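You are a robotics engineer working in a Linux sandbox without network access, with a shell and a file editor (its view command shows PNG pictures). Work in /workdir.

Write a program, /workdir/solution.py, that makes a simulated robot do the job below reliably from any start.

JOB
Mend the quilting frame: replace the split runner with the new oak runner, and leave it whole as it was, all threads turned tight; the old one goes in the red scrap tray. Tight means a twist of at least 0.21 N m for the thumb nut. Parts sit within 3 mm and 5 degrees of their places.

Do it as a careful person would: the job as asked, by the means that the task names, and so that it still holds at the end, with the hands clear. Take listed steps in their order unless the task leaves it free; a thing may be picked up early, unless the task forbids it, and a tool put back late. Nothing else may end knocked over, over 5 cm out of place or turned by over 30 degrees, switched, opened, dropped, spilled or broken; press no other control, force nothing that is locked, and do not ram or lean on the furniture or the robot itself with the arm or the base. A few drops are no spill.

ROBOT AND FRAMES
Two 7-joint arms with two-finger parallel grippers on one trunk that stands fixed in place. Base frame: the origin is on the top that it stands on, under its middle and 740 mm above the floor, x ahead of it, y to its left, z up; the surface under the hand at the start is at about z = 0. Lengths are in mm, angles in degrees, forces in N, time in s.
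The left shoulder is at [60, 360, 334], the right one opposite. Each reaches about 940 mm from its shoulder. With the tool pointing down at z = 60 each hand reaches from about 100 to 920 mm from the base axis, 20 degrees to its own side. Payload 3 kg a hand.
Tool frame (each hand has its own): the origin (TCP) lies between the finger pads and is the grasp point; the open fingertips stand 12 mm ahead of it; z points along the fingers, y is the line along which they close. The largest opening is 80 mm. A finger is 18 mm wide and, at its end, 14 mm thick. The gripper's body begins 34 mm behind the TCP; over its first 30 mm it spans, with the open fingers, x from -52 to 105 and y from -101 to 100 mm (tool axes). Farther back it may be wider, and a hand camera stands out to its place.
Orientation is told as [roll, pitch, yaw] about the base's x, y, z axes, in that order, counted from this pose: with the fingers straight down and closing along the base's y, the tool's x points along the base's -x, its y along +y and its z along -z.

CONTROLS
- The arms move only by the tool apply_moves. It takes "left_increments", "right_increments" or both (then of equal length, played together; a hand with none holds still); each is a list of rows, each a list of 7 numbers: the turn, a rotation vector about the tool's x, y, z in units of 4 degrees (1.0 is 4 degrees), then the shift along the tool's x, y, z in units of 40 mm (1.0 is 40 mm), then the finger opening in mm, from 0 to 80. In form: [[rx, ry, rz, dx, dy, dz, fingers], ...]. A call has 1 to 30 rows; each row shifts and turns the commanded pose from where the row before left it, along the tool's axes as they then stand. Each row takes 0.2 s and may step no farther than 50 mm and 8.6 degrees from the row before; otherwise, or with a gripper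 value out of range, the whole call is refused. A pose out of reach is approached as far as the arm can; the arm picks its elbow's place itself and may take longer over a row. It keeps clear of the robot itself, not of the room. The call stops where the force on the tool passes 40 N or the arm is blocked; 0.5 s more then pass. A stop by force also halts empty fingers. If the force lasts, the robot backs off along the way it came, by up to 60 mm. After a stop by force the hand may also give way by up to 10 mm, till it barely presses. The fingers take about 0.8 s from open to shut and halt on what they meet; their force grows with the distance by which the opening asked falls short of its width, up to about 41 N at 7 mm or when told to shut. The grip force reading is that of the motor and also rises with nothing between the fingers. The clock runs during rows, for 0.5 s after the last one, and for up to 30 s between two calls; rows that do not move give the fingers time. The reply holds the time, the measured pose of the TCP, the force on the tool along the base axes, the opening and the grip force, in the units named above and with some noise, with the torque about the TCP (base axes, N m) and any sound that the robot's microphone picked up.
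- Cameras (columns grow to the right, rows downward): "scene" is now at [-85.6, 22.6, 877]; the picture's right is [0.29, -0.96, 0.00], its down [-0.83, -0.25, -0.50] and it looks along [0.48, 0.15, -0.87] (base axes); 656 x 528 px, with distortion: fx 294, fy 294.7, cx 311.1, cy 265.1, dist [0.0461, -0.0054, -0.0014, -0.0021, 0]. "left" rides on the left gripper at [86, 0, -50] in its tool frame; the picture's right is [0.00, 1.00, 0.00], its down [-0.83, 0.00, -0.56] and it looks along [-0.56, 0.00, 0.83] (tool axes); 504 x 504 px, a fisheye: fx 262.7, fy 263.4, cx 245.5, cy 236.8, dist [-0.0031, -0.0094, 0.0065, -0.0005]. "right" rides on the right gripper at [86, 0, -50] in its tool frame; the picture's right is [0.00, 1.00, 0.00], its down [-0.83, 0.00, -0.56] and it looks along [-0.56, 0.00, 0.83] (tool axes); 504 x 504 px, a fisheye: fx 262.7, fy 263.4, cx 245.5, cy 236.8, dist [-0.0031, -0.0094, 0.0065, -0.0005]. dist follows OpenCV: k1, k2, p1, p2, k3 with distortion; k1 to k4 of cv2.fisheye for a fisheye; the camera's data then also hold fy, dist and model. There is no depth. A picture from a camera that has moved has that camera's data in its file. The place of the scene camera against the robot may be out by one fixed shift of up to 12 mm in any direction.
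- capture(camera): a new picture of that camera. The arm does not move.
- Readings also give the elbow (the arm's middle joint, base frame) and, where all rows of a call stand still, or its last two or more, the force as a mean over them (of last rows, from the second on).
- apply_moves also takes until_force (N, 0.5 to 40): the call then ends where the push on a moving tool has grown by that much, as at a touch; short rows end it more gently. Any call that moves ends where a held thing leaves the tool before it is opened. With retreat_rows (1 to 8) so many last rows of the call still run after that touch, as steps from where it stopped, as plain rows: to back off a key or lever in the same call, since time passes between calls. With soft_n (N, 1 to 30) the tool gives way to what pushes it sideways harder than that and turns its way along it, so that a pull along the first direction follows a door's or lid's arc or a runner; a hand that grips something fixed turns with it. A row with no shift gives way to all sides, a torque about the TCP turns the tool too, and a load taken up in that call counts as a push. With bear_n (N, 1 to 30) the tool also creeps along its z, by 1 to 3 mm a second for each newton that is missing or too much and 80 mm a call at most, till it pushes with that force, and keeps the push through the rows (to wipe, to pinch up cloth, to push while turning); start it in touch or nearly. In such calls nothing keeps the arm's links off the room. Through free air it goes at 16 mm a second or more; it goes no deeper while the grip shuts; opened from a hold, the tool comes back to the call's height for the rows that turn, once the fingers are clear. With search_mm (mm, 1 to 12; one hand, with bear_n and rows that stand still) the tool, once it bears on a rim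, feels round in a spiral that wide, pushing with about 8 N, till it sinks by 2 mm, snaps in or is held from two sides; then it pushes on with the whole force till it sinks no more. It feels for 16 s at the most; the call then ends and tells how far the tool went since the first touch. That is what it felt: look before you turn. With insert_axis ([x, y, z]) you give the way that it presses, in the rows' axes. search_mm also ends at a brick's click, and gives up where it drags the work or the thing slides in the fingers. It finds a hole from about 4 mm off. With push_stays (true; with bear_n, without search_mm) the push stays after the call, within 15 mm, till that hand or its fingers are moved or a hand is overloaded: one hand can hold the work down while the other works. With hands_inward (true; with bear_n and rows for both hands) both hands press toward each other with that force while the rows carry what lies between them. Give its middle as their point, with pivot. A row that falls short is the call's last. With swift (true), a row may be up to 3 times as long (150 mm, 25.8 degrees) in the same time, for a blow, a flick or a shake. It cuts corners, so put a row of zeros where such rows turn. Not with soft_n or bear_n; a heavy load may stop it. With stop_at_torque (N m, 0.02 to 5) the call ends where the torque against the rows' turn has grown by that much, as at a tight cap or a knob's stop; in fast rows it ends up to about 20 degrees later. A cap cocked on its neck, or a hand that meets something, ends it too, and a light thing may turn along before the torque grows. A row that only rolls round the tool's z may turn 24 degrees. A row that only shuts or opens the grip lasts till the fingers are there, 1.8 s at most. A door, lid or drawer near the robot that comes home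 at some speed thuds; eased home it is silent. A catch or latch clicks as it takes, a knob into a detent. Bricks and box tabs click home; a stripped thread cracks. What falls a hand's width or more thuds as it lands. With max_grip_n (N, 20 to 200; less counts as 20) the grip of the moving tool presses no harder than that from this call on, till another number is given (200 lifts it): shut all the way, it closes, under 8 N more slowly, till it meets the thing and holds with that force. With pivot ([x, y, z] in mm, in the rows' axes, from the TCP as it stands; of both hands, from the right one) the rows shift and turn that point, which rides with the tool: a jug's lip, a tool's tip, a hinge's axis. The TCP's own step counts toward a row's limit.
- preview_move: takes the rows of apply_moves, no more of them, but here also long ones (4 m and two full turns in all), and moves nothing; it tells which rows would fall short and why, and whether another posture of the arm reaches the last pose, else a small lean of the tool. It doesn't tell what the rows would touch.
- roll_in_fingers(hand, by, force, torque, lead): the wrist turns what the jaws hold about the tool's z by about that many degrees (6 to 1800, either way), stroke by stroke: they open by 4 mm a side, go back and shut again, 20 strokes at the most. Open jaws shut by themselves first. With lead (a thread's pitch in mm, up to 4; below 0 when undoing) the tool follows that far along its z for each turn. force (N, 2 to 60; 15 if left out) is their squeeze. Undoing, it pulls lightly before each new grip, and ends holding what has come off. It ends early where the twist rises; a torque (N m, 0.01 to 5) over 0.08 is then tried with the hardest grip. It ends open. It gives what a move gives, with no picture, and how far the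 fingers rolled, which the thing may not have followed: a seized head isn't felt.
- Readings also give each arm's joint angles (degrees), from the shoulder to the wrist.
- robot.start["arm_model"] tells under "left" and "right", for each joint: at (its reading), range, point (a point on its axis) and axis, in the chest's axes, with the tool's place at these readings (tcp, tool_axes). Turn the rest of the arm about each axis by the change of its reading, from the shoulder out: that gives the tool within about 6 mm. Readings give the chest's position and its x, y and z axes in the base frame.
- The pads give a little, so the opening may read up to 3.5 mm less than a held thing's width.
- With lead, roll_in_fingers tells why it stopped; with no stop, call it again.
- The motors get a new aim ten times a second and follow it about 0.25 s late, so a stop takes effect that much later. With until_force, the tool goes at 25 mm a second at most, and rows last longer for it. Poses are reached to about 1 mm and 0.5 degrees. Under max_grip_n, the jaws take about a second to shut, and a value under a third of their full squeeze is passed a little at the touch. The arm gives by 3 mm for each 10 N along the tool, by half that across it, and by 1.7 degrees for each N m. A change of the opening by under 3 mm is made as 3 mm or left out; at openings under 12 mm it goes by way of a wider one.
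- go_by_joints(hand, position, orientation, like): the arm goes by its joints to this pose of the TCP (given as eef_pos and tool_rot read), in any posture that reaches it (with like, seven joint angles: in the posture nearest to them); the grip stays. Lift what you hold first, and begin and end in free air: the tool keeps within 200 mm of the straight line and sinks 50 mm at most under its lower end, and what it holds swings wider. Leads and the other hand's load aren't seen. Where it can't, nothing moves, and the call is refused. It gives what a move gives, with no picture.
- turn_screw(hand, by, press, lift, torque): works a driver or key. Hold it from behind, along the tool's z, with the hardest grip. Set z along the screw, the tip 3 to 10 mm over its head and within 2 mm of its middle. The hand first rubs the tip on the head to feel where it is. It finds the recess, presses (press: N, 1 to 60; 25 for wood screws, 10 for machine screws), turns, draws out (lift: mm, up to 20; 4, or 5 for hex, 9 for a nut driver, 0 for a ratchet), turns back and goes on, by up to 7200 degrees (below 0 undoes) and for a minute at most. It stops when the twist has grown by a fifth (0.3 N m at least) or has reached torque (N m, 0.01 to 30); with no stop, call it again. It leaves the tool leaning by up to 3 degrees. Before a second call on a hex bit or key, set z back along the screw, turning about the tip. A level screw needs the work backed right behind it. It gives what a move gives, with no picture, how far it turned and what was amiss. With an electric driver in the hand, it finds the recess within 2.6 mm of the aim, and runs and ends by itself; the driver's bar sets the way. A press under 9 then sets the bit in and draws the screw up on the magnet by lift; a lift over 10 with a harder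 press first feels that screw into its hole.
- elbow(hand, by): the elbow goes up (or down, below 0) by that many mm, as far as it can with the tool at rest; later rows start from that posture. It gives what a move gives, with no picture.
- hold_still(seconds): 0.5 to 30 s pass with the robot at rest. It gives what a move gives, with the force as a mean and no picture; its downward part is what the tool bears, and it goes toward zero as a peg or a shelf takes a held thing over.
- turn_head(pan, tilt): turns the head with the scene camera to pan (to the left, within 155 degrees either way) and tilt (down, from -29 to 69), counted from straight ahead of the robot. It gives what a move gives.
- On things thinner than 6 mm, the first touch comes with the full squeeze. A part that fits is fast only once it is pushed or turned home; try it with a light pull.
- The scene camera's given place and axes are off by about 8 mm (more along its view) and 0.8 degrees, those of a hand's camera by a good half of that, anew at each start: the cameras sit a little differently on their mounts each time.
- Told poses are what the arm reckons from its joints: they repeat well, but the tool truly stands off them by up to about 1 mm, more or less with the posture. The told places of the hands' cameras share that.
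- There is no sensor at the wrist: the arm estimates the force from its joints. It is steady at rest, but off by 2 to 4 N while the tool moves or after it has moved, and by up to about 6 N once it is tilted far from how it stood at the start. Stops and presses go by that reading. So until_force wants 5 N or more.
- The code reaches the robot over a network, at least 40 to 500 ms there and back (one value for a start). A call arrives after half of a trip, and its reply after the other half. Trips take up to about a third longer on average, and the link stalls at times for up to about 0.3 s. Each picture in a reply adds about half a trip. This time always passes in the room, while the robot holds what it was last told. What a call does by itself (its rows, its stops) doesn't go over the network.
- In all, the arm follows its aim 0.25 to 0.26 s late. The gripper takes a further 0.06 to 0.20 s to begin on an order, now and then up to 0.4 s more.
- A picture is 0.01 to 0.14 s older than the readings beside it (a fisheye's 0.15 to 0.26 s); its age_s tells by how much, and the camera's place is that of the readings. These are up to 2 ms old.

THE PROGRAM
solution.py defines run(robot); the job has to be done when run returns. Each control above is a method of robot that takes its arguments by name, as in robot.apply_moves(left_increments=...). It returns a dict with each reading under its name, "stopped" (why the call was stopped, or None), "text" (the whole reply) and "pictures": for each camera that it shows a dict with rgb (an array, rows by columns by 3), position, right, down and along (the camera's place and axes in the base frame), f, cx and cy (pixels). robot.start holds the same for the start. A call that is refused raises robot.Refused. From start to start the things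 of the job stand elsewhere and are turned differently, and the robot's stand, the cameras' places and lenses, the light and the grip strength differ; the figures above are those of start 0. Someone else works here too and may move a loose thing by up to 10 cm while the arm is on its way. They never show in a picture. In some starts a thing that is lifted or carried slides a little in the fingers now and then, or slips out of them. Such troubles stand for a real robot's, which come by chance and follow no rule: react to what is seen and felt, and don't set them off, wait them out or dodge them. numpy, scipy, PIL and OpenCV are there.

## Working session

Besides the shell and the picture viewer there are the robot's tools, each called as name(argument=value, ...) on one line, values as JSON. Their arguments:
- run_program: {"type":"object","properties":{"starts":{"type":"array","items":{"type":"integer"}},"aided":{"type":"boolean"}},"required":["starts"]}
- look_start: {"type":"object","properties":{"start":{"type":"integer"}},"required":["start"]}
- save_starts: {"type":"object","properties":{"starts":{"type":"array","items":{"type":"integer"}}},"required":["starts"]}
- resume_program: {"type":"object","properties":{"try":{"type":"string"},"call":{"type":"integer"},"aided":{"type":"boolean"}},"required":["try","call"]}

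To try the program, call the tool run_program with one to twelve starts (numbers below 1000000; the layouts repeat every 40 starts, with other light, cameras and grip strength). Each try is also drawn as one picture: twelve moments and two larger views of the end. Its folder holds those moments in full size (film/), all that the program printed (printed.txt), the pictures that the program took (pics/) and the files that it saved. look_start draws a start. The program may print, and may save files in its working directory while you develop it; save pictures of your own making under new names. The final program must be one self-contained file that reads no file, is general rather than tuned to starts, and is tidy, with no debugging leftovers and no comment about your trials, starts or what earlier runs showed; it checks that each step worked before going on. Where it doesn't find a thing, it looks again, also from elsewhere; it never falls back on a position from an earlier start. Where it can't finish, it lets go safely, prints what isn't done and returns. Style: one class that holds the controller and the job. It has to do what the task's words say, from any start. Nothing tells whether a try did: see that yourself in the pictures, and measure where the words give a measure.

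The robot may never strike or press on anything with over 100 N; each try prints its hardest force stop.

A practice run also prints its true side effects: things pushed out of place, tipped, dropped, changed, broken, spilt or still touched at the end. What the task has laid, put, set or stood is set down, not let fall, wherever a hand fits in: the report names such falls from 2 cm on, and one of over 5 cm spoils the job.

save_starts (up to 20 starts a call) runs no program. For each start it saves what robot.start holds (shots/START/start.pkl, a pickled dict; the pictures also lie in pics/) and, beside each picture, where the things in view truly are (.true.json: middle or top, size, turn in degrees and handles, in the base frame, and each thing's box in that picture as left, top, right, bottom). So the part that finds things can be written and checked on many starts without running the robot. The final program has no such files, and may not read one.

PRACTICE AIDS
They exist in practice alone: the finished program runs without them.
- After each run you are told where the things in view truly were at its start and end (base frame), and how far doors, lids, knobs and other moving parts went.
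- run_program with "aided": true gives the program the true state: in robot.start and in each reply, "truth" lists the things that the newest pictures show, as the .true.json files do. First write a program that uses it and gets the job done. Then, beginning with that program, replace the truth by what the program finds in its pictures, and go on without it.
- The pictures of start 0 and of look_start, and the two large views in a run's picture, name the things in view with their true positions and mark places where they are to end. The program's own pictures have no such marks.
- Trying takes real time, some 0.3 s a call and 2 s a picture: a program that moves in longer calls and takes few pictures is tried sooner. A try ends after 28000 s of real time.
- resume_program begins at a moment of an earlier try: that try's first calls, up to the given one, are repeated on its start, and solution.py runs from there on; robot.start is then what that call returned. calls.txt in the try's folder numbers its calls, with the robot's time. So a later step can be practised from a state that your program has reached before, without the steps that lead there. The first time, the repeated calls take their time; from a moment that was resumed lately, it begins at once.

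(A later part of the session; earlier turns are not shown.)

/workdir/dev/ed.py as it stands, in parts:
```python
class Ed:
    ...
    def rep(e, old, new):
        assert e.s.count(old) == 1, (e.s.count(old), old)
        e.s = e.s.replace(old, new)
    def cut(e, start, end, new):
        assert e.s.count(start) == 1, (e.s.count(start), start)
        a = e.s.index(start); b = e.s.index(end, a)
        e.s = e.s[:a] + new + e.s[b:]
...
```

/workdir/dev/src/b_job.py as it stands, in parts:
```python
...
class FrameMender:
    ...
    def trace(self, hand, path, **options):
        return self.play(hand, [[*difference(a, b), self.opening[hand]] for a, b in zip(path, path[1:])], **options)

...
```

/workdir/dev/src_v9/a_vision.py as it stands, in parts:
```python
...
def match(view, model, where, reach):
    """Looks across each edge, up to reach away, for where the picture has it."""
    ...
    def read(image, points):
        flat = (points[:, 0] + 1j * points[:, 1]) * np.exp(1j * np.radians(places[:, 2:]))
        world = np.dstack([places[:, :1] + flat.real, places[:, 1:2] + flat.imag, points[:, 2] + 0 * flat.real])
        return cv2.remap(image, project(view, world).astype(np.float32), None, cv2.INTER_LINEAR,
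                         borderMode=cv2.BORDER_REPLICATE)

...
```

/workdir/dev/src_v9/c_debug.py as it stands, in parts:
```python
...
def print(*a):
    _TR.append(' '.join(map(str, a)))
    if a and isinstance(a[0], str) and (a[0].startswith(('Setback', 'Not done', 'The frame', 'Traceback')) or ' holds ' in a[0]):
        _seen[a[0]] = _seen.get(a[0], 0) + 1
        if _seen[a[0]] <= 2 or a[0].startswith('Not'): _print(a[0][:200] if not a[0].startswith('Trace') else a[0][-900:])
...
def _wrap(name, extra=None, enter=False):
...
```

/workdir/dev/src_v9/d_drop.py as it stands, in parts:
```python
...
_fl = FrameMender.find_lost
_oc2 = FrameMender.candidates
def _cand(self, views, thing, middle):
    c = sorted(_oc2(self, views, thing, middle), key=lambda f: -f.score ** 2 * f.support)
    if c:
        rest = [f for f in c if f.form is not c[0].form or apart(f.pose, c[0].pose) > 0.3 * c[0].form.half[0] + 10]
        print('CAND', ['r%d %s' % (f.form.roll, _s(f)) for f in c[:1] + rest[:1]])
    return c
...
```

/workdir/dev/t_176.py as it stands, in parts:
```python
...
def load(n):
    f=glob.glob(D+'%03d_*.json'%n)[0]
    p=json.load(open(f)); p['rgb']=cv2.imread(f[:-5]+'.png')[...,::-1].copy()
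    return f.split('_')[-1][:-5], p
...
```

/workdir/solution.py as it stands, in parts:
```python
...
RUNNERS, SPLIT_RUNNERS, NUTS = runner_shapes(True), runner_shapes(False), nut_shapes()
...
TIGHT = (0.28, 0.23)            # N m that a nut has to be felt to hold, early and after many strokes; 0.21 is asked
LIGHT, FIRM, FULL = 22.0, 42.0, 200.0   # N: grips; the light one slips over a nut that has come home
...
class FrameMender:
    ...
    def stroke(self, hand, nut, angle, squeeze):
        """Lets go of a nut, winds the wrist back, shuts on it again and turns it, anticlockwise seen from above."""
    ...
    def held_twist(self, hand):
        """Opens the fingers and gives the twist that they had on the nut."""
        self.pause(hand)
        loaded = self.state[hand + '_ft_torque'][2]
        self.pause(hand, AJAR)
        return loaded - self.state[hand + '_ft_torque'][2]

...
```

```bash
cd /workdir/dev; for i in $(seq 56); do [ -f /tmp/bash_jobs.1000/c50b99b617e7/rc ] && break; sleep 10; done; wc -l lost.txt; head -1 lost.txt; python - <<'EOF'
import re
for l in open('/workdir/dev/lost.txt'):
    m=re.match(r'(\S+) (\d+) old r(\d+) fit\((.*?)\) s(\S+) n\d+ \| new r(\d+) fit\((.*?)\) s(\S+) n(\d+) \| false (\S+) -> (\S+) n(\d+) d(\d+)',l)
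    if not m: print(l.strip()[:100]); continue
    g=m.groups()
    print(g[0][:3]+g[0][9:],g[1],'r%s %s>r%s %s n%s z%s'%(g[2],g[4],g[5],g[7],g[8],g[6].split()[2]),'F',g[10],'n'+g[11],'d'+g[12])
EOF
```

```text
59 lost.txt
60
60
0150 204 r180 0.69>r180 0.68 n136 z-0.5 F 0.38 n67 d43
0150 939 r0 0.76>r0 0.76 n68 z-0.0 F 0.37 n81 d184
0151 165 r90 0.79>r90 0.79 n171 z-0.1 F 0.44 n75 d174
0151 236 r90 0.47>r90 0.69 n141 z0.4 F 0.38 n88 d184
0151 288 r0 0.93>r0 0.93 n132 z-0.0 F 0.42 n96 d209
01510 142 r90 0.36>r90 0.43 n64 z58.1 F 0.41 n68 d198
01510 251 r180 0.37>r180 0.37 n84 z74.1 F 0.41 n82 d159
01510 345 r90 0.42>r90 0.42 n75 z62.7 F 0.40 n79 d147
01510 439 r90 0.37>r90 0.44 n62 z57.2 F 0.37 n80 d193
01511 135 r180 0.75>r180 0.75 n137 z-1.0 F 0.46 n98 d243
01511 285 r180 0.73>r180 0.73 n126 z-0.8 F 0.47 n70 d255
01512 114 r180 0.65>r180 0.65 n152 z-0.3 F 0.49 n38 d322
0154 200 r0 0.95>r0 0.94 n136 z-0.5 F 0.48 n95 d185
0154 781 r0 0.95>r0 0.95 n137 z-0.7 F 0.48 n79 d155
0155 122 r0 0.94>r0 0.94 n135 z0.1 F 0.48 n98 d136
0155 227 r180 0.74>r180 0.74 n171 z-0.8 F 0.48 n99 d138
0156 69 r0 0.90>r0 0.90 n130 z0.2 F 0.45 n93 d173
0156 198 r0 0.94>r0 0.94 n136 z-0.1 F 0.51 n61 d215
0157 86 r180 0.67>r180 0.66 n148 z-1.2 F 0.40 n83 d51
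0159 109 r90 0.56>r90 0.68 n145 z0.0 F 0.45 n86 d168
0159 193 r0 0.93>r0 0.92 n133 z-0.4 F 0.35 n52 d193
0159 884 r180 0.73>r180 0.73 n167 z-1.1 F 0.55 n100 d210
01612 111 r0 0.73>r0 0.73 n105 z89.1 F 0.45 n77 d201
01612 184 r0 0.78>r0 0.78 n93 z-0.3 F 0.37 n79 d70
01614 56 r90 0.33>r90 0.44 n92 z20.7 F 0.40 n64 d138
01614 169 r90 0.39>r90 0.42 n66 z8.9 F 0.40 n61 d133
01614 269 r90 0.35>r90 0.43 n74 z12.6 F 0.36 n70 d55
01622 83 r180 0.75>r180 0.75 n93 z-1.3 F 0.49 n76 d53
01622 145 r180 0.89>r180 0.90 n45 z0.3 F 0.45 n92 d75
01622 159 r180 0.78>r180 0.78 n40 z0.1 F 0.40 n85 d99
01622 172 r180 0.84>r180 0.84 n42 z-0.1 F 0.41 n90 d112
01622 185 r180 0.84>r180 0.84 n42 z0.3 F 0.43 n94 d113
01622 198 r180 0.87>r180 0.87 n42 z1.2 F 0.51 n78 d119
0167 84 r90 0.40>r90 0.52 n33 z60.6 F 0.35 n56 d335
0167 197 r90 0.51>r90 0.51 n38 z58.7 F 0.40 n82 d143
0167 279 r90 0.35>r90 0.56 n80 z8.9 F 0.34 n78 d165
0167 337 r90 0.34>r90 0.41 n83 z-0.5 F 0.37 n70 d167
0167 395 r0 0.38>r90 0.54 n77 z8.3 F 0.36 n75 d166
0167 455 r90 0.41>r90 0.46 n85 z6.5 F 0.40 n89 d186
019122 172 r0 0.87>r0 0.87 n125 z89.3 F 0.47 n86 d225
019122 762 r0 0.83>r0 0.83 n71 z-0.4 F 0.55 n86 d312
019122 783 r0 0.88>r0 0.89 n30 z-0.3 F 0.43 n82 d100
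019122 880 r0 0.88>r0 0.88 n29 z-0.6 F 0.53 n63 d187
019124 657 r0 0.90>r0 0.90 n129 z-0.0 F 0.41 n83 d131
019125 504 r0 0.93>r0 0.93 n134 z-0.1 F 0.39 n91 d152
019129 178 r0 0.82>r0 0.82 n118 z89.3 F 0.64 n54 d209
020136 164 r0 0.93>r0 0.93 n122 z0.2 F 0.40 n74 d139
020137 179 r0 0.87>r0 0.86 n124 z89.6 F 0.34 n71 d170
020140 167 r0 0.81>r0 0.81 n117 z-0.1 F 0.35 n73 d105
020142 750 r180 0.71>r180 0.71 n165 z8.7 F 0.54 n31 d176
020142 775 r180 0.46>r90 0.42 n81 z-2.4 F 0.41 n58 d176
020142 878 r180 0.48>r90 0.40 n76 z0.5 F 0.43 n61 d173
022122 436 r0 0.89>r0 0.88 n122 z-0.5 F 0.47 n90 d231
022148 171 r0 0.81>r0 0.81 n117 z89.5 F 0.47 n59 d164
022159 94 r180 0.63>r180 0.63 n144 z-1.1 F 0.44 n84 d125
022159 140 r180 0.65>r180 0.65 n148 z-0.8 F 0.44 n83 d141
022161 158 r90 0.63>r90 0.80 n164 z0.3 F 0.40 n80 d232
022161 206 r180 0.43>r90 0.74 n155 z-0.3 F 0.47 n60 d172
```

```bash
cd /workdir/dev; python - <<'EOF'
from ed import Ed
with Ed() as e:
    e.rep('''            bar = thing.forms is not NUTS and thing is not self.tray
            score, support = (0.72 if attempt == 0 else 0.66, 100) if bar else (0.6, 36)
            if best is not None and best.score > score and best.support > support:
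''', '''            if best is None:
                continue
            if thing.forms is NUTS or thing is self.tray:
                found = best.support > 36 and best.score > np.interp(best.support, (36, 110), (0.72, 0.59))
            else:
                found = best.support > 100 and best.score > (0.72 if attempt == 0 else 0.66)
            if found:
''')
    e.rep('''TIGHT = (0.28, 0.23) ''', '''TIGHT = (0.29, 0.25) ''')
    e.cut('''        for count, (angle, squeeze) in enumerate([(8, FIRM)] * 8''', '''            tight = twist >=''', '''        twist = 0.0
        for count in range(45):
            if count % 9 == 8:
                self.stroke(hand, nut, -90, LIGHT)
            self.stroke(hand, nut, -4 if twist < 0.08 else -8, FIRM if count < 12 else FULL)
            twist = self.held_twist(hand)
''')
    e.rep('np.interp(count, (7, 22), TIGHT)', 'np.interp(count, (12, 30), TIGHT)')
EOF
sed -i 's/FrameMender.candidates/FrameMender.ranked/; s/def _cand(self, views, thing, middle)/def _cand(self, views, thing, middle)/' src/d_drop.py
cat >> src/c_debug.py <<'EOF'
_wrap('best_candidate', lambda s, r, *a: '' if r is None else 'CAND r%d' % r.form.roll)
EOF
./build.sh; python lint.py; grep -n "def tighten" -A22 ../solution.py
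```

```text
1824 ../solution.py
unused local follow self
unused local behind self
unused local recognise self
unused local guesses self
unused local turns self
long []
1640:    def tighten(self, nut):
1641-        """Runs a nut down its stud, and turns it on in short strokes till it is felt to hold the twist."""
1642-        hand = self.get_at(nut).hand
1643-        while nut.seat[2, 3] > STRETCHER_TOP:
1644-            left = (nut.seat[2, 3] - STRETCHER_TOP) / PITCH * 360
1645-            self.stroke(hand, nut, -min(STROKE, left + 20), LIGHT)
1646-        twist = 0.0
1647-        for count in range(45):
1648-            if count % 9 == 8:
1649-                self.stroke(hand, nut, -90, LIGHT)
1650-            self.stroke(hand, nut, -4 if twist < 0.08 else -8, FIRM if count < 12 else FULL)
1651-            twist = self.held_twist(hand)
1652-            tight = twist >= np.interp(count, (12, 30), TIGHT)
1653-            if tight:
1654-                break
1655-        if not self.seen_sitting(hand, nut) or not tight:
1656-            raise RuntimeError(f'{nut.name} did not come tight')
1657-        print(f'{nut.name} holds {twist:.2f} N m')
1658-
1659-    def screw_on(self, nut):
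1660-        if not nut.mounted:
1661-            self.transfer(nut, 'seat')
1662-        self.tighten(nut)
```

run_program(starts=[176,173,177,178,179,180,181,182,183,184,185,186], aided=false)

```text
start 176: the program ran to its end; ended at 1499 s after 959 calls; force stops 0; side effects: none; picture: runs/025_start176/film.png
truly, at the start (base frame, mm): frame stand middle [253.0, -29.0, 48.0], turned 19.0 degrees; oak runner middle [227.0, 45.0, 59.0], turned 19.0 degrees; oak runner middle [478.0, 22.0, 9.0], turned 84.0 degrees; frame stretcher middle [134.0, -70.0, 75.0], turned 109.0 degrees; frame stretcher middle [371.0, 11.0, 75.0], turned 109.0 degrees; thumb nut middle [160.0, -144.0, 90.0], turned 19.0 degrees; thumb nut middle [109.0, 4.0, 90.0], turned 19.0 degrees; thumb nut middle [396.0, -62.0, 90.0], turned 19.0 degrees; thumb nut middle [346.0, 85.0, 90.0], turned 19.0 degrees; split runner middle [278.0, -103.0, 59.0], turned 19.0 degrees; scrap tray top [593.0, 31.0, 4.0], turned 4.0 degrees; quilting frame leaflet middle [580.0, 328.0, 133.0], turned 2.0 degrees; red scrap tray middle [593.0, 31.0, 11.0], turned 4.0 degrees
truly, at the end (base frame, mm): frame stand middle [246.0, -29.0, 48.0], turned 18.0 degrees; oak runner middle [222.0, 45.0, 59.0], turned 18.0 degrees; oak runner middle [270.0, -103.0, 59.0], turned 18.0 degrees; frame stretcher middle [127.0, -68.0, 75.0], turned 108.0 degrees; frame stretcher middle [365.0, 9.0, 75.0], turned 108.0 degrees; thumb nut middle [151.0, -142.0, 90.0], turned 17.0 degrees; thumb nut middle [103.0, 7.0, 90.0], turned -51.0 degrees; thumb nut middle [389.0, -66.0, 90.0], turned -178.0 degrees; thumb nut middle [341.0, 83.0, 90.0], turned -18.0 degrees; split runner middle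 [593.0, 32.0, 13.0], turned 94.0 degrees; scrap tray top [593.0, 31.0, 4.0], turned 4.0 degrees
thumb nut 1 holds 0.29 N m
thumb nut 2 holds 0.41 N m
thumb nut 3 holds 0.39 N m
thumb nut 4 holds 0.30 N m
The frame is mended.

start 173: the program ran to its end; ended at 1842 s after 1072 calls; force stops 0; side effects: none; picture: runs/025_start173/film.png
truly, at the start (base frame, mm): frame stand middle [318.0, -81.0, 48.0], turned 16.0 degrees; oak runner middle [296.0, -7.0, 59.0], turned 16.0 degrees; oak runner middle [581.0, 19.0, 9.0], turned 95.0 degrees; frame stretcher middle [197.0, -116.0, 75.0], turned 106.0 degrees; frame stretcher middle [438.0, -47.0, 75.0], turned 106.0 degrees; thumb nut middle [219.0, -191.0, 90.0], turned 16.0 degrees; thumb nut middle [176.0, -41.0, 90.0], turned 16.0 degrees; thumb nut middle [459.0, -122.0, 90.0], turned 16.0 degrees; thumb nut middle [416.0, 28.0, 90.0], turned 16.0 degrees; split runner middle [339.0, -156.0, 59.0], turned 16.0 degrees; scrap tray top [700.0, 26.0, 4.0], turned -8.0 degrees; quilting frame leaflet middle [662.0, 319.0, 133.0], turned 0.0 degrees; red scrap tray middle [700.0, 26.0, 11.0], turned -8.0 degrees
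truly, at the end (base frame, mm): frame stand middle [316.0, -81.0, 48.0], turned 16.0 degrees; oak runner middle [295.0, -6.0, 59.0], turned 16.0 degrees; oak runner middle [338.0, -155.0, 59.0], turned 16.0 degrees; frame stretcher middle [195.0, -114.0, 75.0], turned -74.0 degrees; frame stretcher middle [436.0, -46.0, 75.0], turned 106.0 degrees; thumb nut middle [217.0, -190.0, 90.0], turned 33.0 degrees; thumb nut middle [174.0, -40.0, 90.0], turned 108.0 degrees; thumb nut middle [458.0, -121.0, 90.0], turned -163.0 degrees; thumb nut middle [415.0, 29.0, 90.0], turned 86.0 degrees; split runner middle [699.0, 26.0, 13.0], turned 82.0 degrees; scrap tray top [700.0, 26.0, 4.0], turned -8.0 degrees
Setback: new runner slipped out of the fingers.
Setback: stretcher 2 slipped out of the fingers.
Setback: stretcher 2 slipped out of the fingers.
thumb nut 1 holds 0.37 N m
thumb nut 2 holds 0.42 N m
thumb nut 3 holds 0.30 N m
thumb nut 4 holds 0.42 N m
The frame is mended.

start 177: the program ran to its end; ended at 1517 s after 796 calls; force stops 1, the hardest at 40 N; side effects: none; picture: runs/025_start177/film.png
truly, at the start (base frame, mm): frame stand middle [303.0, 25.0, 48.0], turned -8.0 degrees; oak runner middle [314.0, 102.0, 59.0], turned -8.0 degrees; oak runner middle [394.0, 350.0, 9.0], turned 135.0 degrees; frame stretcher middle [179.0, 43.0, 75.0], turned 82.0 degrees; frame stretcher middle [427.0, 7.0, 75.0], turned 82.0 degrees; thumb nut middle [168.0, -35.0, 90.0], turned -8.0 degrees; thumb nut middle [190.0, 120.0, 90.0], turned -8.0 degrees; thumb nut middle [415.0, -70.0, 90.0], turned -8.0 degrees; thumb nut middle [438.0, 84.0, 90.0], turned -8.0 degrees; split runner middle [292.0, -52.0, 59.0], turned -8.0 degrees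; scrap tray top [469.0, 442.0, 4.0], turned 42.0 degrees; red scrap tray middle [469.0, 442.0, 11.0], turned 42.0 degrees; quilting frame leaflet middle [248.0, 634.0, 133.0], turned 46.0 degrees; blue doll quilt middle [594.0, 732.0, 22.0], its own corners [[656.0, 669.0, 3.0], [528.0, 707.0, 3.0], [523.0, 829.0, 9.0], [590.0, 719.0, 72.0]], 27% lying open
truly, at the end (base frame, mm): frame stand middle [302.0, 23.0, 48.0], turned -8.0 degrees; oak runner middle [313.0, 101.0, 59.0], turned -8.0 degrees; oak runner middle [291.0, -53.0, 59.0], turned -8.0 degrees; frame stretcher middle [178.0, 41.0, 75.0], turned 81.0 degrees; frame stretcher middle [426.0, 6.0, 75.0], turned 82.0 degrees; thumb nut middle [167.0, -36.0, 90.0], turned 113.0 degrees; thumb nut middle [190.0, 119.0, 90.0], turned 52.0 degrees; thumb nut middle [414.0, -72.0, 90.0], turned -66.0 degrees; thumb nut middle [437.0, 82.0, 90.0], turned -156.0 degrees; split runner middle [469.0, 443.0, 13.0], turned -49.0 degrees; scrap tray top [469.0, 442.0, 4.0], turned 42.0 degrees
thumb nut 1 holds 0.36 N m
thumb nut 2 holds 0.49 N m
thumb nut 3 holds 0.30 N m
thumb nut 4 holds 0.39 N m
The frame is mended.

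start 178: the program ran to its end; ended at 1480 s after 921 calls; force stops 0; side effects: none; picture: runs/025_start178/film.png
truly, at the start (base frame, mm): frame stand middle [407.0, 375.0, 48.0], turned -49.0 degrees; oak runner middle [466.0, 426.0, 59.0], turned -49.0 degrees; oak runner middle [356.0, -43.0, 9.0], turned -12.0 degrees; frame stretcher middle [325.0, 470.0, 75.0], turned 41.0 degrees; frame stretcher middle [489.0, 281.0, 75.0], turned 41.0 degrees; thumb nut middle [266.0, 418.0, 90.0], turned -49.0 degrees; thumb nut middle [384.0, 521.0, 90.0], turned -49.0 degrees; thumb nut middle [430.0, 230.0, 90.0], turned -49.0 degrees; thumb nut middle [548.0, 332.0, 90.0], turned -49.0 degrees; split runner middle [348.0, 324.0, 59.0], turned -49.0 degrees; scrap tray top [373.0, -167.0, 4.0], turned -91.0 degrees; quilting frame leaflet middle [673.0, -99.0, 133.0], turned -93.0 degrees; red doll quilt middle [474.0, 724.0, 19.0], its own corners [[468.0, 718.0, 3.0], [554.0, 779.0, 14.0], [522.0, 641.0, 30.0], [394.0, 636.0, 3.0]], 34% lying open
truly, at the end (base frame, mm): frame stand middle [406.0, 376.0, 48.0], turned -50.0 degrees; oak runner middle [466.0, 427.0, 59.0], turned -50.0 degrees; oak runner middle [347.0, 325.0, 59.0], turned 130.0 degrees; frame stretcher middle [326.0, 472.0, 75.0], turned 40.0 degrees; frame stretcher middle [487.0, 281.0, 75.0], turned 40.0 degrees; thumb nut middle [266.0, 422.0, 90.0], turned 88.0 degrees; thumb nut middle [385.0, 522.0, 90.0], turned -4.0 degrees; thumb nut middle [427.0, 230.0, 90.0], turned -150.0 degrees; thumb nut middle [546.0, 331.0, 90.0], turned 37.0 degrees; split runner middle [372.0, -166.0, 13.0], turned 179.0 degrees; scrap tray top [373.0, -167.0, 4.0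], turned -91.0 degrees
thumb nut 1 holds 0.29 N m
thumb nut 2 holds 0.29 N m
thumb nut 3 holds 0.36 N m
thumb nut 4 holds 0.42 N m
The frame is mended.

start 179: the program ran to its end; ended at 1348 s after 886 calls; force stops 0; side effects: none; picture: runs/025_start179/film.png
truly, at the start (base frame, mm): frame stand middle [278.0, 79.0, 48.0], turned 52.0 degrees; oak runner middle [216.0, 127.0, 59.0], turned 52.0 degrees; oak runner middle [444.0, 299.0, 9.0], turned 137.0 degrees; frame stretcher middle [201.0, -19.0, 75.0], turned 142.0 degrees; frame stretcher middle [354.0, 178.0, 75.0], turned 142.0 degrees; thumb nut middle [262.0, -67.0, 90.0], turned 52.0 degrees; thumb nut middle [139.0, 29.0, 90.0], turned 52.0 degrees; thumb nut middle [416.0, 130.0, 90.0], turned 52.0 degrees; thumb nut middle [293.0, 226.0, 90.0], turned 52.0 degrees; split runner middle [339.0, 31.0, 59.0], turned 52.0 degrees; scrap tray top [511.0, 418.0, 4.0], turned 44.0 degrees; quilting frame leaflet middle [292.0, 605.0, 133.0], turned 44.0 degrees; red scrap tray middle [511.0, 418.0, 11.0], turned 44.0 degrees; blue doll quilt middle [629.0, 697.0, 22.0], its own corners [[691.0, 633.0, 3.0], [563.0, 672.0, 3.0], [558.0, 794.0, 9.0], [625.0, 684.0, 72.0]], 27% lying open
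truly, at the end (base frame, mm): frame stand middle [276.0, 80.0, 48.0], turned 51.0 degrees; oak runner middle [215.0, 128.0, 59.0], turned 51.0 degrees; oak runner middle [337.0, 31.0, 59.0], turned 51.0 degrees; frame stretcher middle [198.0, -19.0, 75.0], turned 142.0 degrees; frame stretcher middle [353.0, 177.0, 75.0], turned 141.0 degrees; thumb nut middle [259.0, -67.0, 90.0], turned 109.0 degrees; thumb nut middle [137.0, 31.0, 90.0], turned -62.0 degrees; thumb nut middle [415.0, 129.0, 90.0], turned -77.0 degrees; thumb nut middle [293.0, 226.0, 90.0], turned 8.0 degrees; split runner middle [509.0, 418.0, 13.0], turned -46.0 degrees; scrap tray top [511.0, 418.0, 4.0], turned 44.0 degrees
thumb nut 1 holds 0.41 N m
thumb nut 2 holds 0.34 N m
thumb nut 3 holds 0.30 N m
thumb nut 4 holds 0.37 N m
The frame is mended.

start 180: the program ran to its end; ended at 1780 s after 1014 calls; force stops 0; side effects: none; picture: runs/025_start180/film.png
truly, at the start (base frame, mm): frame stand middle [378.0, 375.0, 48.0], turned -57.0 degrees; oak runner middle [444.0, 417.0, 59.0], turned -57.0 degrees; oak runner middle [342.0, -28.0, 9.0], turned 1.0 degrees; frame stretcher middle [311.0, 480.0, 75.0], turned 33.0 degrees; frame stretcher middle [446.0, 270.0, 75.0], turned 33.0 degrees; thumb nut middle [245.0, 438.0, 90.0], turned -57.0 degrees; thumb nut middle [376.0, 522.0, 90.0], turned -57.0 degrees; thumb nut middle [381.0, 227.0, 90.0], turned -57.0 degrees; thumb nut middle [512.0, 312.0, 90.0], turned -57.0 degrees; split runner middle [313.0, 332.0, 59.0], turned -57.0 degrees; scrap tray top [388.0, -165.0, 4.0], turned -88.0 degrees; quilting frame leaflet middle [688.0, -112.0, 133.0], turned -90.0 degrees; red doll quilt middle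 [474.0, 724.0, 19.0], its own corners [[468.0, 718.0, 3.0], [554.0, 779.0, 14.0], [522.0, 641.0, 30.0], [394.0, 636.0, 3.0]], 34% lying open; red scrap tray middle [388.0, -165.0, 11.0], turned -88.0 degrees
truly, at the end (base frame, mm): frame stand middle [380.0, 379.0, 48.0], turned -58.0 degrees; oak runner middle [446.0, 420.0, 59.0], turned -58.0 degrees; oak runner middle [314.0, 339.0, 59.0], turned 122.0 degrees; frame stretcher middle [315.0, 485.0, 75.0], turned 32.0 degrees; frame stretcher middle [446.0, 273.0, 75.0], turned 31.0 degrees; thumb nut middle [248.0, 445.0, 90.0], turned -3.0 degrees; thumb nut middle [381.0, 527.0, 90.0], turned -34.0 degrees; thumb nut middle [380.0, 232.0, 90.0], turned -175.0 degrees; thumb nut middle [512.0, 314.0, 90.0], turned -125.0 degrees; split runner middle [387.0, -165.0, 13.0], turned -178.0 degrees; scrap tray top [388.0, -165.0, 4.0], turned -88.0 degrees
thumb nut 1 holds 0.32 N m
thumb nut 2 holds 0.30 N m
thumb nut 3 holds 0.35 N m
thumb nut 4 holds 0.33 N m
The frame is mended.

start 181: the program ran to its end; ended at 1346 s after 795 calls; force stops 1, the hardest at 40 N; side effects: none; picture: runs/025_start181/film.png
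truly, at the start (base frame, mm): frame stand middle [248.0, 93.0, 48.0], turned 54.0 degrees; oak runner middle [185.0, 139.0, 59.0], turned 54.0 degrees; oak runner middle [437.0, 385.0, 9.0], turned 127.0 degrees; frame stretcher middle [174.0, -8.0, 75.0], turned 144.0 degrees; frame stretcher middle [322.0, 194.0, 75.0], turned 144.0 degrees; thumb nut middle [237.0, -54.0, 90.0], turned 54.0 degrees; thumb nut middle [111.0, 38.0, 90.0], turned 54.0 degrees; thumb nut middle [385.0, 148.0, 90.0], turned 54.0 degrees; thumb nut middle [259.0, 240.0, 90.0], turned 54.0 degrees; split runner middle [311.0, 47.0, 59.0], turned 54.0 degrees; scrap tray top [522.0, 482.0, 4.0], turned 35.0 degrees; red scrap tray middle [522.0, 482.0, 11.0], turned 35.0 degrees; quilting frame leaflet middle [272.0, 659.0, 133.0], turned 44.0 degrees; blue doll quilt middle [629.0, 768.0, 22.0], its own corners [[691.0, 704.0, 3.0], [563.0, 742.0, 3.0], [558.0, 865.0, 9.0], [625.0, 754.0, 72.0]], 27% lying open
truly, at the end (base frame, mm): frame stand middle [249.0, 93.0, 48.0], turned 53.0 degrees; oak runner middle [186.0, 139.0, 59.0], turned 54.0 degrees; oak runner middle [311.0, 47.0, 59.0], turned 53.0 degrees; frame stretcher middle [175.0, -7.0, 75.0], turned 144.0 degrees; frame stretcher middle [323.0, 194.0, 75.0], turned 143.0 degrees; thumb nut middle [237.0, -54.0, 90.0], turned -98.0 degrees; thumb nut middle [112.0, 39.0, 90.0], turned -145.0 degrees; thumb nut middle [386.0, 147.0, 90.0], turned -157.0 degrees; thumb nut middle [261.0, 240.0, 90.0], turned 180.0 degrees; split runner middle [523.0, 480.0, 13.0], turned 125.0 degrees; scrap tray top [522.0, 482.0, 4.0], turned 35.0 degrees
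thumb nut 1 holds 0.38 N m
thumb nut 2 holds 0.39 N m
thumb nut 3 holds 0.30 N m
thumb nut 4 holds 0.36 N m
The frame is mended.

start 182: the program ran to its end; ended at 1370 s after 880 calls; force stops 0; side effects: none; picture: runs/025_start182/film.png
truly, at the start (base frame, mm): frame stand middle [272.0, 13.0, 48.0], turned 5.0 degrees; oak runner middle [265.0, 91.0, 59.0], turned 5.0 degrees; oak runner middle [583.0, 15.0, 9.0], turned 91.0 degrees; frame stretcher middle [148.0, 2.0, 75.0], turned 95.0 degrees; frame stretcher middle [397.0, 25.0, 75.0], turned 95.0 degrees; thumb nut middle [155.0, -76.0, 90.0], turned 5.0 degrees; thumb nut middle [141.0, 79.0, 90.0], turned 5.0 degrees; thumb nut middle [404.0, -52.0, 90.0], turned 5.0 degrees; thumb nut middle [389.0, 103.0, 90.0], turned 5.0 degrees; split runner middle [280.0, -64.0, 59.0], turned 5.0 degrees; scrap tray top [693.0, 26.0, 4.0], turned 8.0 degrees; quilting frame leaflet middle [655.0, 327.0, 133.0], turned -3.0 degrees; red scrap tray middle [693.0, 26.0, 11.0], turned 8.0 degrees
truly, at the end (base frame, mm): frame stand middle [274.0, 13.0, 48.0], turned 5.0 degrees; oak runner middle [268.0, 91.0, 59.0], turned 5.0 degrees; oak runner middle [280.0, -64.0, 59.0], turned -175.0 degrees; frame stretcher middle [150.0, 3.0, 75.0], turned 95.0 degrees; frame stretcher middle [399.0, 23.0, 75.0], turned 95.0 degrees; thumb nut middle [156.0, -75.0, 90.0], turned 97.0 degrees; thumb nut middle [143.0, 80.0, 90.0], turned -58.0 degrees; thumb nut middle [405.0, -55.0, 90.0], turned 176.0 degrees; thumb nut middle [392.0, 101.0, 90.0], turned -28.0 degrees; split runner middle [692.0, 26.0, 13.0], turned -82.0 degrees; scrap tray top [693.0, 26.0, 4.0], turned 8.0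 degrees
thumb nut 1 holds 0.32 N m
thumb nut 2 holds 0.36 N m
thumb nut 3 holds 0.30 N m
thumb nut 4 holds 0.33 N m
The frame is mended.

start 183: the program ran to its end; ended at 1345 s after 820 calls; force stops 0; side effects: none; picture: runs/025_start183/film.png
truly, at the start (base frame, mm): frame stand middle [313.0, -146.0, 48.0], turned 46.0 degrees; oak runner middle [256.0, -92.0, 59.0], turned 46.0 degrees; oak runner middle [585.0, 29.0, 9.0], turned 106.0 degrees; frame stretcher middle [226.0, -237.0, 75.0], turned 136.0 degrees; frame stretcher middle [399.0, -56.0, 75.0], turned 136.0 degrees; thumb nut middle [282.0, -291.0, 90.0], turned 46.0 degrees; thumb nut middle [170.0, -183.0, 90.0], turned 46.0 degrees; thumb nut middle [455.0, -110.0, 90.0], turned 46.0 degrees; thumb nut middle [343.0, -2.0, 90.0], turned 46.0 degrees; split runner middle [369.0, -200.0, 59.0], turned 46.0 degrees; scrap tray top [712.0, 20.0, 4.0], turned -2.0 degrees; quilting frame leaflet middle [662.0, 320.0, 133.0], turned 1.0 degrees; red scrap tray middle [712.0, 20.0, 11.0], turned -2.0 degrees
truly, at the end (base frame, mm): frame stand middle [313.0, -145.0, 48.0], turned 46.0 degrees; oak runner middle [257.0, -90.0, 59.0], turned 46.0 degrees; oak runner middle [369.0, -199.0, 59.0], turned 46.0 degrees; frame stretcher middle [226.0, -234.0, 75.0], turned 136.0 degrees; frame stretcher middle [400.0, -55.0, 75.0], turned 136.0 degrees; thumb nut middle [281.0, -289.0, 90.0], turned -24.0 degrees; thumb nut middle [169.0, -180.0, 90.0], turned -15.0 degrees; thumb nut middle [456.0, -110.0, 90.0], turned -79.0 degrees; thumb nut middle [344.0, -1.0, 90.0], turned -157.0 degrees; split runner middle [710.0, 21.0, 13.0], turned -92.0 degrees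; scrap tray top [712.0, 20.0, 4.0], turned -2.0 degrees
thumb nut 1 holds 0.36 N m
thumb nut 2 holds 0.35 N m
thumb nut 3 holds 0.43 N m
thumb nut 4 holds 0.33 N m
The frame is mended.

start 184: the program ran to its end; ended at 1514 s after 853 calls; force stops 0; side effects: none; picture: runs/025_start184/film.png
truly, at the start (base frame, mm): frame stand middle [296.0, 45.0, 48.0], turned 16.0 degrees; oak runner middle [274.0, 120.0, 59.0], turned 16.0 degrees; oak runner middle [601.0, 17.0, 9.0], turned 91.0 degrees; frame stretcher middle [176.0, 10.0, 75.0], turned 106.0 degrees; frame stretcher middle [416.0, 81.0, 75.0], turned 106.0 degrees; thumb nut middle [198.0, -65.0, 90.0], turned 16.0 degrees; thumb nut middle [154.0, 85.0, 90.0], turned 16.0 degrees; thumb nut middle [438.0, 6.0, 90.0], turned 16.0 degrees; thumb nut middle [394.0, 156.0, 90.0], turned 16.0 degrees; split runner middle [318.0, -29.0, 59.0], turned 16.0 degrees; scrap tray top [702.0, 29.0, 4.0], turned 5.0 degrees; quilting frame leaflet middle [672.0, 328.0, 133.0], turned 3.0 degrees; red scrap tray middle [702.0, 29.0, 11.0], turned 5.0 degrees
truly, at the end (base frame, mm): frame stand middle [295.0, 45.0, 48.0], turned 16.0 degrees; oak runner middle [273.0, 120.0, 59.0], turned 16.0 degrees; oak runner middle [317.0, -31.0, 59.0], turned -164.0 degrees; frame stretcher middle [175.0, 10.0, 75.0], turned 106.0 degrees; frame stretcher middle [415.0, 80.0, 75.0], turned 106.0 degrees; thumb nut middle [197.0, -65.0, 90.0], turned 16.0 degrees; thumb nut middle [153.0, 85.0, 90.0], turned -17.0 degrees; thumb nut middle [437.0, 5.0, 90.0], turned -175.0 degrees; thumb nut middle [393.0, 154.0, 90.0], turned 13.0 degrees; split runner middle [700.0, 29.0, 13.0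], turned 95.0 degrees; scrap tray top [702.0, 29.0, 4.0], turned 5.0 degrees
thumb nut 1 holds 0.29 N m
thumb nut 2 holds 0.41 N m
thumb nut 3 holds 0.33 N m
thumb nut 4 holds 0.29 N m
The frame is mended.

start 185: the program ran to its end; ended at 1583 s after 884 calls; force stops 1, the hardest at 40 N; side effects: none; picture: runs/025_start185/film.png
truly, at the start (base frame, mm): frame stand middle [256.0, 129.0, 48.0], turned 17.0 degrees; oak runner middle [233.0, 204.0, 59.0], turned 17.0 degrees; oak runner middle [410.0, 346.0, 9.0], turned 130.0 degrees; frame stretcher middle [136.0, 93.0, 75.0], turned 107.0 degrees; frame stretcher middle [375.0, 166.0, 75.0], turned 107.0 degrees; thumb nut middle [159.0, 18.0, 90.0], turned 17.0 degrees; thumb nut middle [113.0, 167.0, 90.0], turned 17.0 degrees; thumb nut middle [398.0, 91.0, 90.0], turned 17.0 degrees; thumb nut middle [352.0, 241.0, 90.0], turned 17.0 degrees; split runner middle [279.0, 55.0, 59.0], turned 17.0 degrees; scrap tray top [476.0, 431.0, 4.0], turned 47.0 degrees; red scrap tray middle [476.0, 431.0, 11.0], turned 47.0 degrees; quilting frame leaflet middle [247.0, 634.0, 133.0], turned 42.0 degrees; blue doll quilt middle [594.0, 732.0, 22.0], its own corners [[656.0, 669.0, 3.0], [528.0, 707.0, 3.0], [523.0, 829.0, 9.0], [590.0, 719.0, 72.0]], 27% lying open
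truly, at the end (base frame, mm): frame stand middle [255.0, 128.0, 48.0], turned 16.0 degrees; oak runner middle [233.0, 203.0, 59.0], turned 16.0 degrees; oak runner middle [277.0, 53.0, 59.0], turned 16.0 degrees; frame stretcher middle [134.0, 93.0, 75.0], turned 106.0 degrees; frame stretcher middle [374.0, 163.0, 75.0], turned 106.0 degrees; thumb nut middle [156.0, 18.0, 90.0], turned -11.0 degrees; thumb nut middle [113.0, 168.0, 90.0], turned -25.0 degrees; thumb nut middle [396.0, 88.0, 90.0], turned -53.0 degrees; thumb nut middle [353.0, 238.0, 90.0], turned 138.0 degrees; split runner middle [477.0, 431.0, 13.0], turned 137.0 degrees; scrap tray top [476.0, 431.0, 4.0], turned 47.0 degrees
thumb nut 1 holds 0.29 N m
thumb nut 2 holds 0.33 N m
thumb nut 3 holds 0.35 N m
thumb nut 4 holds 0.31 N m
The frame is mended.

start 186: the program ran to its end; ended at 1263 s after 795 calls; force stops 0; side effects: none; picture: runs/025_start186/film.png
truly, at the start (base frame, mm): frame stand middle [335.0, -38.0, 48.0], turned 29.0 degrees; oak runner middle [297.0, 31.0, 59.0], turned 29.0 degrees; oak runner middle [573.0, 23.0, 9.0], turned 93.0 degrees; frame stretcher middle [226.0, -98.0, 75.0], turned 119.0 degrees; frame stretcher middle [445.0, 23.0, 75.0], turned 119.0 degrees; thumb nut middle [263.0, -166.0, 90.0], turned 29.0 degrees; thumb nut middle [188.0, -29.0, 90.0], turned 29.0 degrees; thumb nut middle [482.0, -46.0, 90.0], turned 29.0 degrees; thumb nut middle [407.0, 91.0, 90.0], turned 29.0 degrees; split runner middle [373.0, -106.0, 59.0], turned 29.0 degrees; scrap tray top [699.0, 20.0, 4.0], turned 6.0 degrees; quilting frame leaflet middle [675.0, 319.0, 133.0], turned 0.0 degrees; red scrap tray middle [699.0,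 20.0, 11.0], turned 6.0 degrees
truly, at the end (base frame, mm): frame stand middle [336.0, -37.0, 48.0], turned 28.0 degrees; oak runner middle [299.0, 32.0, 59.0], turned 28.0 degrees; oak runner middle [373.0, -105.0, 59.0], turned 28.0 degrees; frame stretcher middle [226.0, -95.0, 75.0], turned 118.0 degrees; frame stretcher middle [446.0, 22.0, 75.0], turned 118.0 degrees; thumb nut middle [262.0, -164.0, 90.0], turned 124.0 degrees; thumb nut middle [189.0, -27.0, 90.0], turned -177.0 degrees; thumb nut middle [483.0, -47.0, 90.0], turned -121.0 degrees; thumb nut middle [409.0, 91.0, 90.0], turned 61.0 degrees; split runner middle [699.0, 21.0, 13.0], turned -84.0 degrees; scrap tray top [699.0, 20.0, 4.0], turned 6.0 degrees
thumb nut 1 holds 0.29 N m
thumb nut 2 holds 0.29 N m
thumb nut 3 holds 0.31 N m
thumb nut 4 holds 0.29 N m
The frame is mended.
```

```bash
cd /workdir; for f in runs/025*/trace.txt; do echo -n "$(basename $(dirname $f)): "; grep -a "held_twist\|>tighten" $f | sed -e 's/.*>tighten.*/|/' -e 's/.*-> //' | tr -d '\n'; echo; done; cat > dev/fstop.py <<'EOF'
import sys,pickle,numpy as np
for name in sys.argv[1:]:
    L=pickle.load(open('/workdir/runs/%s/log.pkl'%name,'rb'))
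    tr=open('/workdir/runs/%s/trace.txt'%name,errors='ignore').read().split('\n')
    for i,(n,k,d,s) in enumerate(L['calls']):
        st=d.get('stopped')
        if st and ('40' in str(st) or 'until_force' not in k):
            print(name,i+1,n,{a:b for a,b in k.items() if 'incr' not in a},st)
EOF
python dev/fstop.py 025_start177 025_start181 025_start185 | cut -c1-260
```

```text
025_start173: |0.37 |0.13 0.07 0.04 -0.18 0.07 0.18 0.23 0.06 0.03 -0.03 -0.18 0.11 0.24 0.19 -0.06 -0.06 0.18 0.42 |-0.04 0.11 0.30 |0.08 0.42 
025_start176: |0.08 -0.13 0.06 0.20 0.29 |0.13 0.10 -0.08 0.27 0.41 |0.25 0.03 0.01 -0.06 0.15 0.39 |0.17 0.04 -0.02 0.00 0.09 0.27 0.19 0.11 -0.21 0.17 0.25 0.10 -0.13 0.04 0.30 
025_start177: |-0.09 -0.07 -0.05 0.23 0.36 |0.23 0.27 -0.11 -0.34 -0.08 -0.03 0.49 |-0.02 -0.05 0.06 0.13 0.28 0.24 0.09 -0.15 0.21 0.19 0.21 -0.13 -0.05 0.17 0.26 0.04 -0.03 -0.10 0.11 0.30 |0.39 
025_start178: |-0.15 -0.08 0.02 0.29 |0.29 |0.36 |0.19 0.04 -0.16 -0.10 0.27 0.27 0.05 0.01 -0.12 -0.14 -0.01 0.28 0.17 0.07 -0.06 -0.24 0.07 0.42 
025_start179: |0.01 -0.13 0.20 -0.08 0.12 0.18 0.23 0.06 -0.13 0.03 0.14 0.24 0.14 -0.06 0.13 0.41 |-0.09 0.34 |0.30 |0.26 0.37 
025_start180: |0.17 -0.16 -0.02 0.13 0.14 0.10 -0.08 -0.24 -0.20 0.16 0.25 -0.07 0.12 0.07 0.02 0.07 0.15 0.18 -0.06 0.14 0.12 0.24 0.23 0.07 0.22 0.03 0.21 0.03 -0.18 0.09 0.32 |0.18 -0.04 -0.01 0.01 0.22 0.21 0.16 -0.15 -0.10 0.18 0.18 -0.02 0.06 -0.08 0.04 0.30 |0.11 -0.05 0.18 0.09 0.14 0.21 0.03 0.08 0.35 |0.10 0.24 0.16 0.07 0.00 -0.14 0.24 0.10 -0.02 0.02 -0.25 0.09 0.33 
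025_start181: |0.23 0.38 |-0.02 0.10 0.00 0.39 |0.23 -0.19 -0.34 0.30 |0.25 -0.03 -0.08 -0.03 0.02 0.28 0.07 0.19 0.11 -0.12 0.11 0.26 0.03 -0.02 -0.13 -0.09 0.36 
025_start182: |0.14 0.02 0.00 -0.02 0.24 0.26 0.21 0.06 -0.08 0.12 0.26 0.10 0.13 0.12 0.12 0.04 0.07 -0.09 0.06 0.22 0.23 0.19 -0.08 0.14 0.32 |0.36 |0.30 |0.25 0.21 0.11 -0.03 -0.04 0.07 0.27 0.05 0.18 -0.09 0.14 0.19 0.17 -0.02 -0.13 0.23 0.09 0.12 -0.15 -0.05 0.26 0.21 -0.02 -0.04 -0.17 0.06 0.33 
025_start183: |0.15 0.18 0.01 -0.09 0.01 0.36 |0.35 |0.25 0.11 -0.19 0.01 0.13 0.10 0.17 -0.11 -0.03 0.08 0.19 -0.06 0.10 -0.10 0.18 0.26 0.20 -0.19 -0.01 0.27 0.19 0.00 0.07 0.00 -0.10 0.05 0.43 |0.33 
025_start184: |-0.05 0.08 0.20 0.17 0.23 -0.06 -0.19 0.09 0.29 |0.14 -0.04 -0.16 0.03 0.41 |-0.02 -0.06 0.18 0.33 |0.23 0.10 -0.12 0.23 0.21 0.11 0.03 -0.17 0.20 0.16 0.12 0.04 0.03 0.29 
025_start185: |-0.20 0.18 0.21 0.29 |0.33 |0.03 0.09 0.21 0.27 0.19 0.07 -0.04 0.17 0.28 0.24 0.00 0.00 0.16 0.35 |0.23 0.10 -0.05 -0.11 0.10 0.24 0.14 0.05 -0.22 0.08 0.23 0.18 0.14 -0.06 0.21 0.31 
025_start186: |0.22 -0.01 -0.07 -0.07 0.19 0.29 |-0.09 -0.04 0.11 0.29 |0.14 -0.07 0.14 0.31 |0.17 0.11 0.29 
025_start177 166 apply_moves {'until_force': 5.0} stopped in row 8 (right hand): the force on the tool passed its limit at 40 N (the readings are from after the stop); the commanded pose is now the measured one
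025_start181 160 apply_moves {'until_force': 5.0} stopped in row 8 (left hand): the force on the tool passed its limit at 40 N (the readings are from after the stop); the commanded pose is now the measured one
025_start185 193 apply_moves {'until_force': 5.0} stopped in row 9 (left hand): the force on the tool passed its limit at 40 N (the readings are from after the stop); the commanded pose is now the measured one
```

```bash
cd /workdir; cat > dev/fs2.py <<'EOF'
import sys,pickle,numpy as np
name,n=sys.argv[1],int(sys.argv[2])
L=pickle.load(open('/workdir/runs/%s/log.pkl'%name,'rb'))
for i in range(n-4,n+3):
    nm,k,d,s=L['calls'][i]
    h='right' if 'right_increments' in k else 'left' if 'left_increments' in k else k.get('hand') or k.get('camera')
    print(i+1,nm,h,d['time_s'],d.get(h+'_eef_pos'),d.get(h+'_contact_force'),d.get(h+'_grip_width'),len(k.get(h+'_increments',[])),str(d.get('stopped'))[:60])
EOF
for a in "025_start177 166" "025_start181 160" "025_start185 193"; do set -- $a; python dev/fs2.py $a; grep -a -B6 -A5 "#$2 " runs/$1/trace.txt | cut -c1-170; done
```

```text
  440.6 #158   follow view thumb nut 4 -> None [  0.04   0.17 -15.86   0.     0.     0.  ] looks [  0.11   0.2  -15.92   0.04   0.4    0.  ]
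  442.6 #159   draw_off right (168.1 -34.3 118.0 y-95.2) 4.50 -> None (168.0 -34.8 117.3 y-95.2) F[-1.0, 0.1, -3.1] w26.4
  443.8 #160  take -> right 
  443.8 #160  >lay_down right spot
  443.8 #160   keep_spot thumb nut 4 -> None (303.0 -155.3 0.0 y0.0)
  449.9 #163   follow view thumb nut 4 -> None [  0.04   0.17 -15.86   0.     0.     0.  ] looks [  0.11   0.2  -15.92   0.04   0.4    0.  ]
  459.7 #166   touch_down right 9.86 -> 16.79 (303.1 -154.8 16.8 y90.2) F[-2.1, -0.5, 0.7] w26.4
  460.9 #167   let_go right 0.00 -> None (303.1 -154.8 16.7 y90.2) F[-1.1, -0.3, -0.8] w34.4
  463.4 #170    recognise view (302.9 -154.8 0.0 y90.2) 40 2.00 0 [10,10,1.50,0.10] f -> fit(303.4 -154.7 0.1 y90.0) s0.83 n42 d0.76 
  463.4 #170   see_loose view thumb nut 4 40 -> True 
  463.4 #170  lay_down -> None 
  463.4 #170 transfer -> None 
  361.4 #152   follow view thumb nut 3 -> None [  0.12   0.16 -15.43  -0.     0.01   0.  ] looks [  0.29   0.16 -15.53  -0.01   0.47   0.  ]
  362.9 #153   draw_off left (158.2 3.5 118.1 y29.7) 4.50 -> None (158.3 3.3 118.6 y29.4) F[-0.7, -0.1, -0.6] w26.5
  363.9 #154  take -> left 
  363.9 #154  >lay_down left spot
  363.9 #154   keep_spot thumb nut 3 -> None (395.5 318.3 0.0 y0.0)
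  367.6 #157   follow view thumb nut 3 -> None [  0.12   0.16 -15.43  -0.     0.01   0.  ] looks [  0.29   0.16 -15.53  -0.01   0.47   0.  ]
  376.4 #160   touch_down left 9.43 -> 16.51 (395.4 318.0 16.5 y9.1) F[-1.1, 0.5, -0.8] w26.5
  377.9 #161   let_go left 0.00 -> None (395.4 318.1 16.5 y9.1) F[-1.2, 0.6, -0.5] w34.5
  379.9 #164    recognise view (395.5 318.1 0.0 y9.1) 40 2.00 0 [10,10,1.50,0.10] f -> fit(396.4 318.3 0.3 y9.2) s0.85 n43 d0.66 
  379.9 #164   see_loose view thumb nut 3 40 -> True 
  379.9 #164  lay_down -> None 
  379.9 #164 transfer -> None 
  486.5 #185   follow view thumb nut 4 -> None [  0.04   0.3  -15.47  -0.     0.     0.  ] looks [  0.14   0.37 -15.5   -0.02  -0.08   0.  ]
  488.3 #186   draw_off left (177.2 -39.8 117.5 y30.1) 4.50 -> None (177.4 -39.5 118.0 y30.1) F[0.2, 0.5, -2.3] w26.6
  489.5 #187  take -> left 
  489.5 #187  >lay_down left spot
  489.5 #187   keep_spot thumb nut 4 -> None (373.1 291.4 0.0 y0.0)
  496.3 #190   follow view thumb nut 4 -> None [  0.04   0.3  -15.47  -0.     0.     0.  ] looks [  0.14   0.37 -15.5   -0.02  -0.08   0.  ]
  505.9 #193   touch_down left 9.47 -> 16.21 (372.8 291.1 16.2 y-84.3) F[0.6, 0.0, -1.5] w26.6
  507.1 #194   let_go left 0.00 -> None (372.8 291.1 16.0 y-84.3) F[0.7, 0.0, -0.9] w34.6
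  509.5 #197    recognise view (373.1 291.1 0.0 y-84.3) 40 2.00 0 [10,10,1.50,0.10] f -> fit(373.2 290.9 0.9 y-84.4) s0.81 n41 d0.71 
  509.5 #197   see_loose view thumb nut 4 40 -> True 
  509.5 #197  lay_down -> None 
  509.5 #197 transfer -> None Traceback (most recent call last):
  File "/workdir/dev/fs2.py", line 7, in <module>
    print(i+1,nm,h,d['time_s'],d.get(h+'_eef_pos'),d.get(h+'_contact_force'),d.get(h+'_grip_width'),len(k.get(h+'_increments',[])),str(d.get('stopped'))[:60])
                   ~^^^^^^^^^^
KeyError: 'time_s'
Traceback (most recent call last):
  File "/workdir/dev/fs2.py", line 7, in <module>
    print(i+1,nm,h,d['time_s'],d.get(h+'_eef_pos'),d.get(h+'_contact_force'),d.get(h+'_grip_width'),len(k.get(h+'_increments',[])),str(d.get('stopped'))[:60])
                   ~^^^^^^^^^^
KeyError: 'time_s'
Traceback (most recent call last):
  File "/workdir/dev/fs2.py", line 7, in <module>
    print(i+1,nm,h,d['time_s'],d.get(h+'_eef_pos'),d.get(h+'_contact_force'),d.get(h+'_grip_width'),len(k.get(h+'_increments',[])),str(d.get('stopped'))[:60])
                   ~^^^^^^^^^^
KeyError: 'time_s'
```

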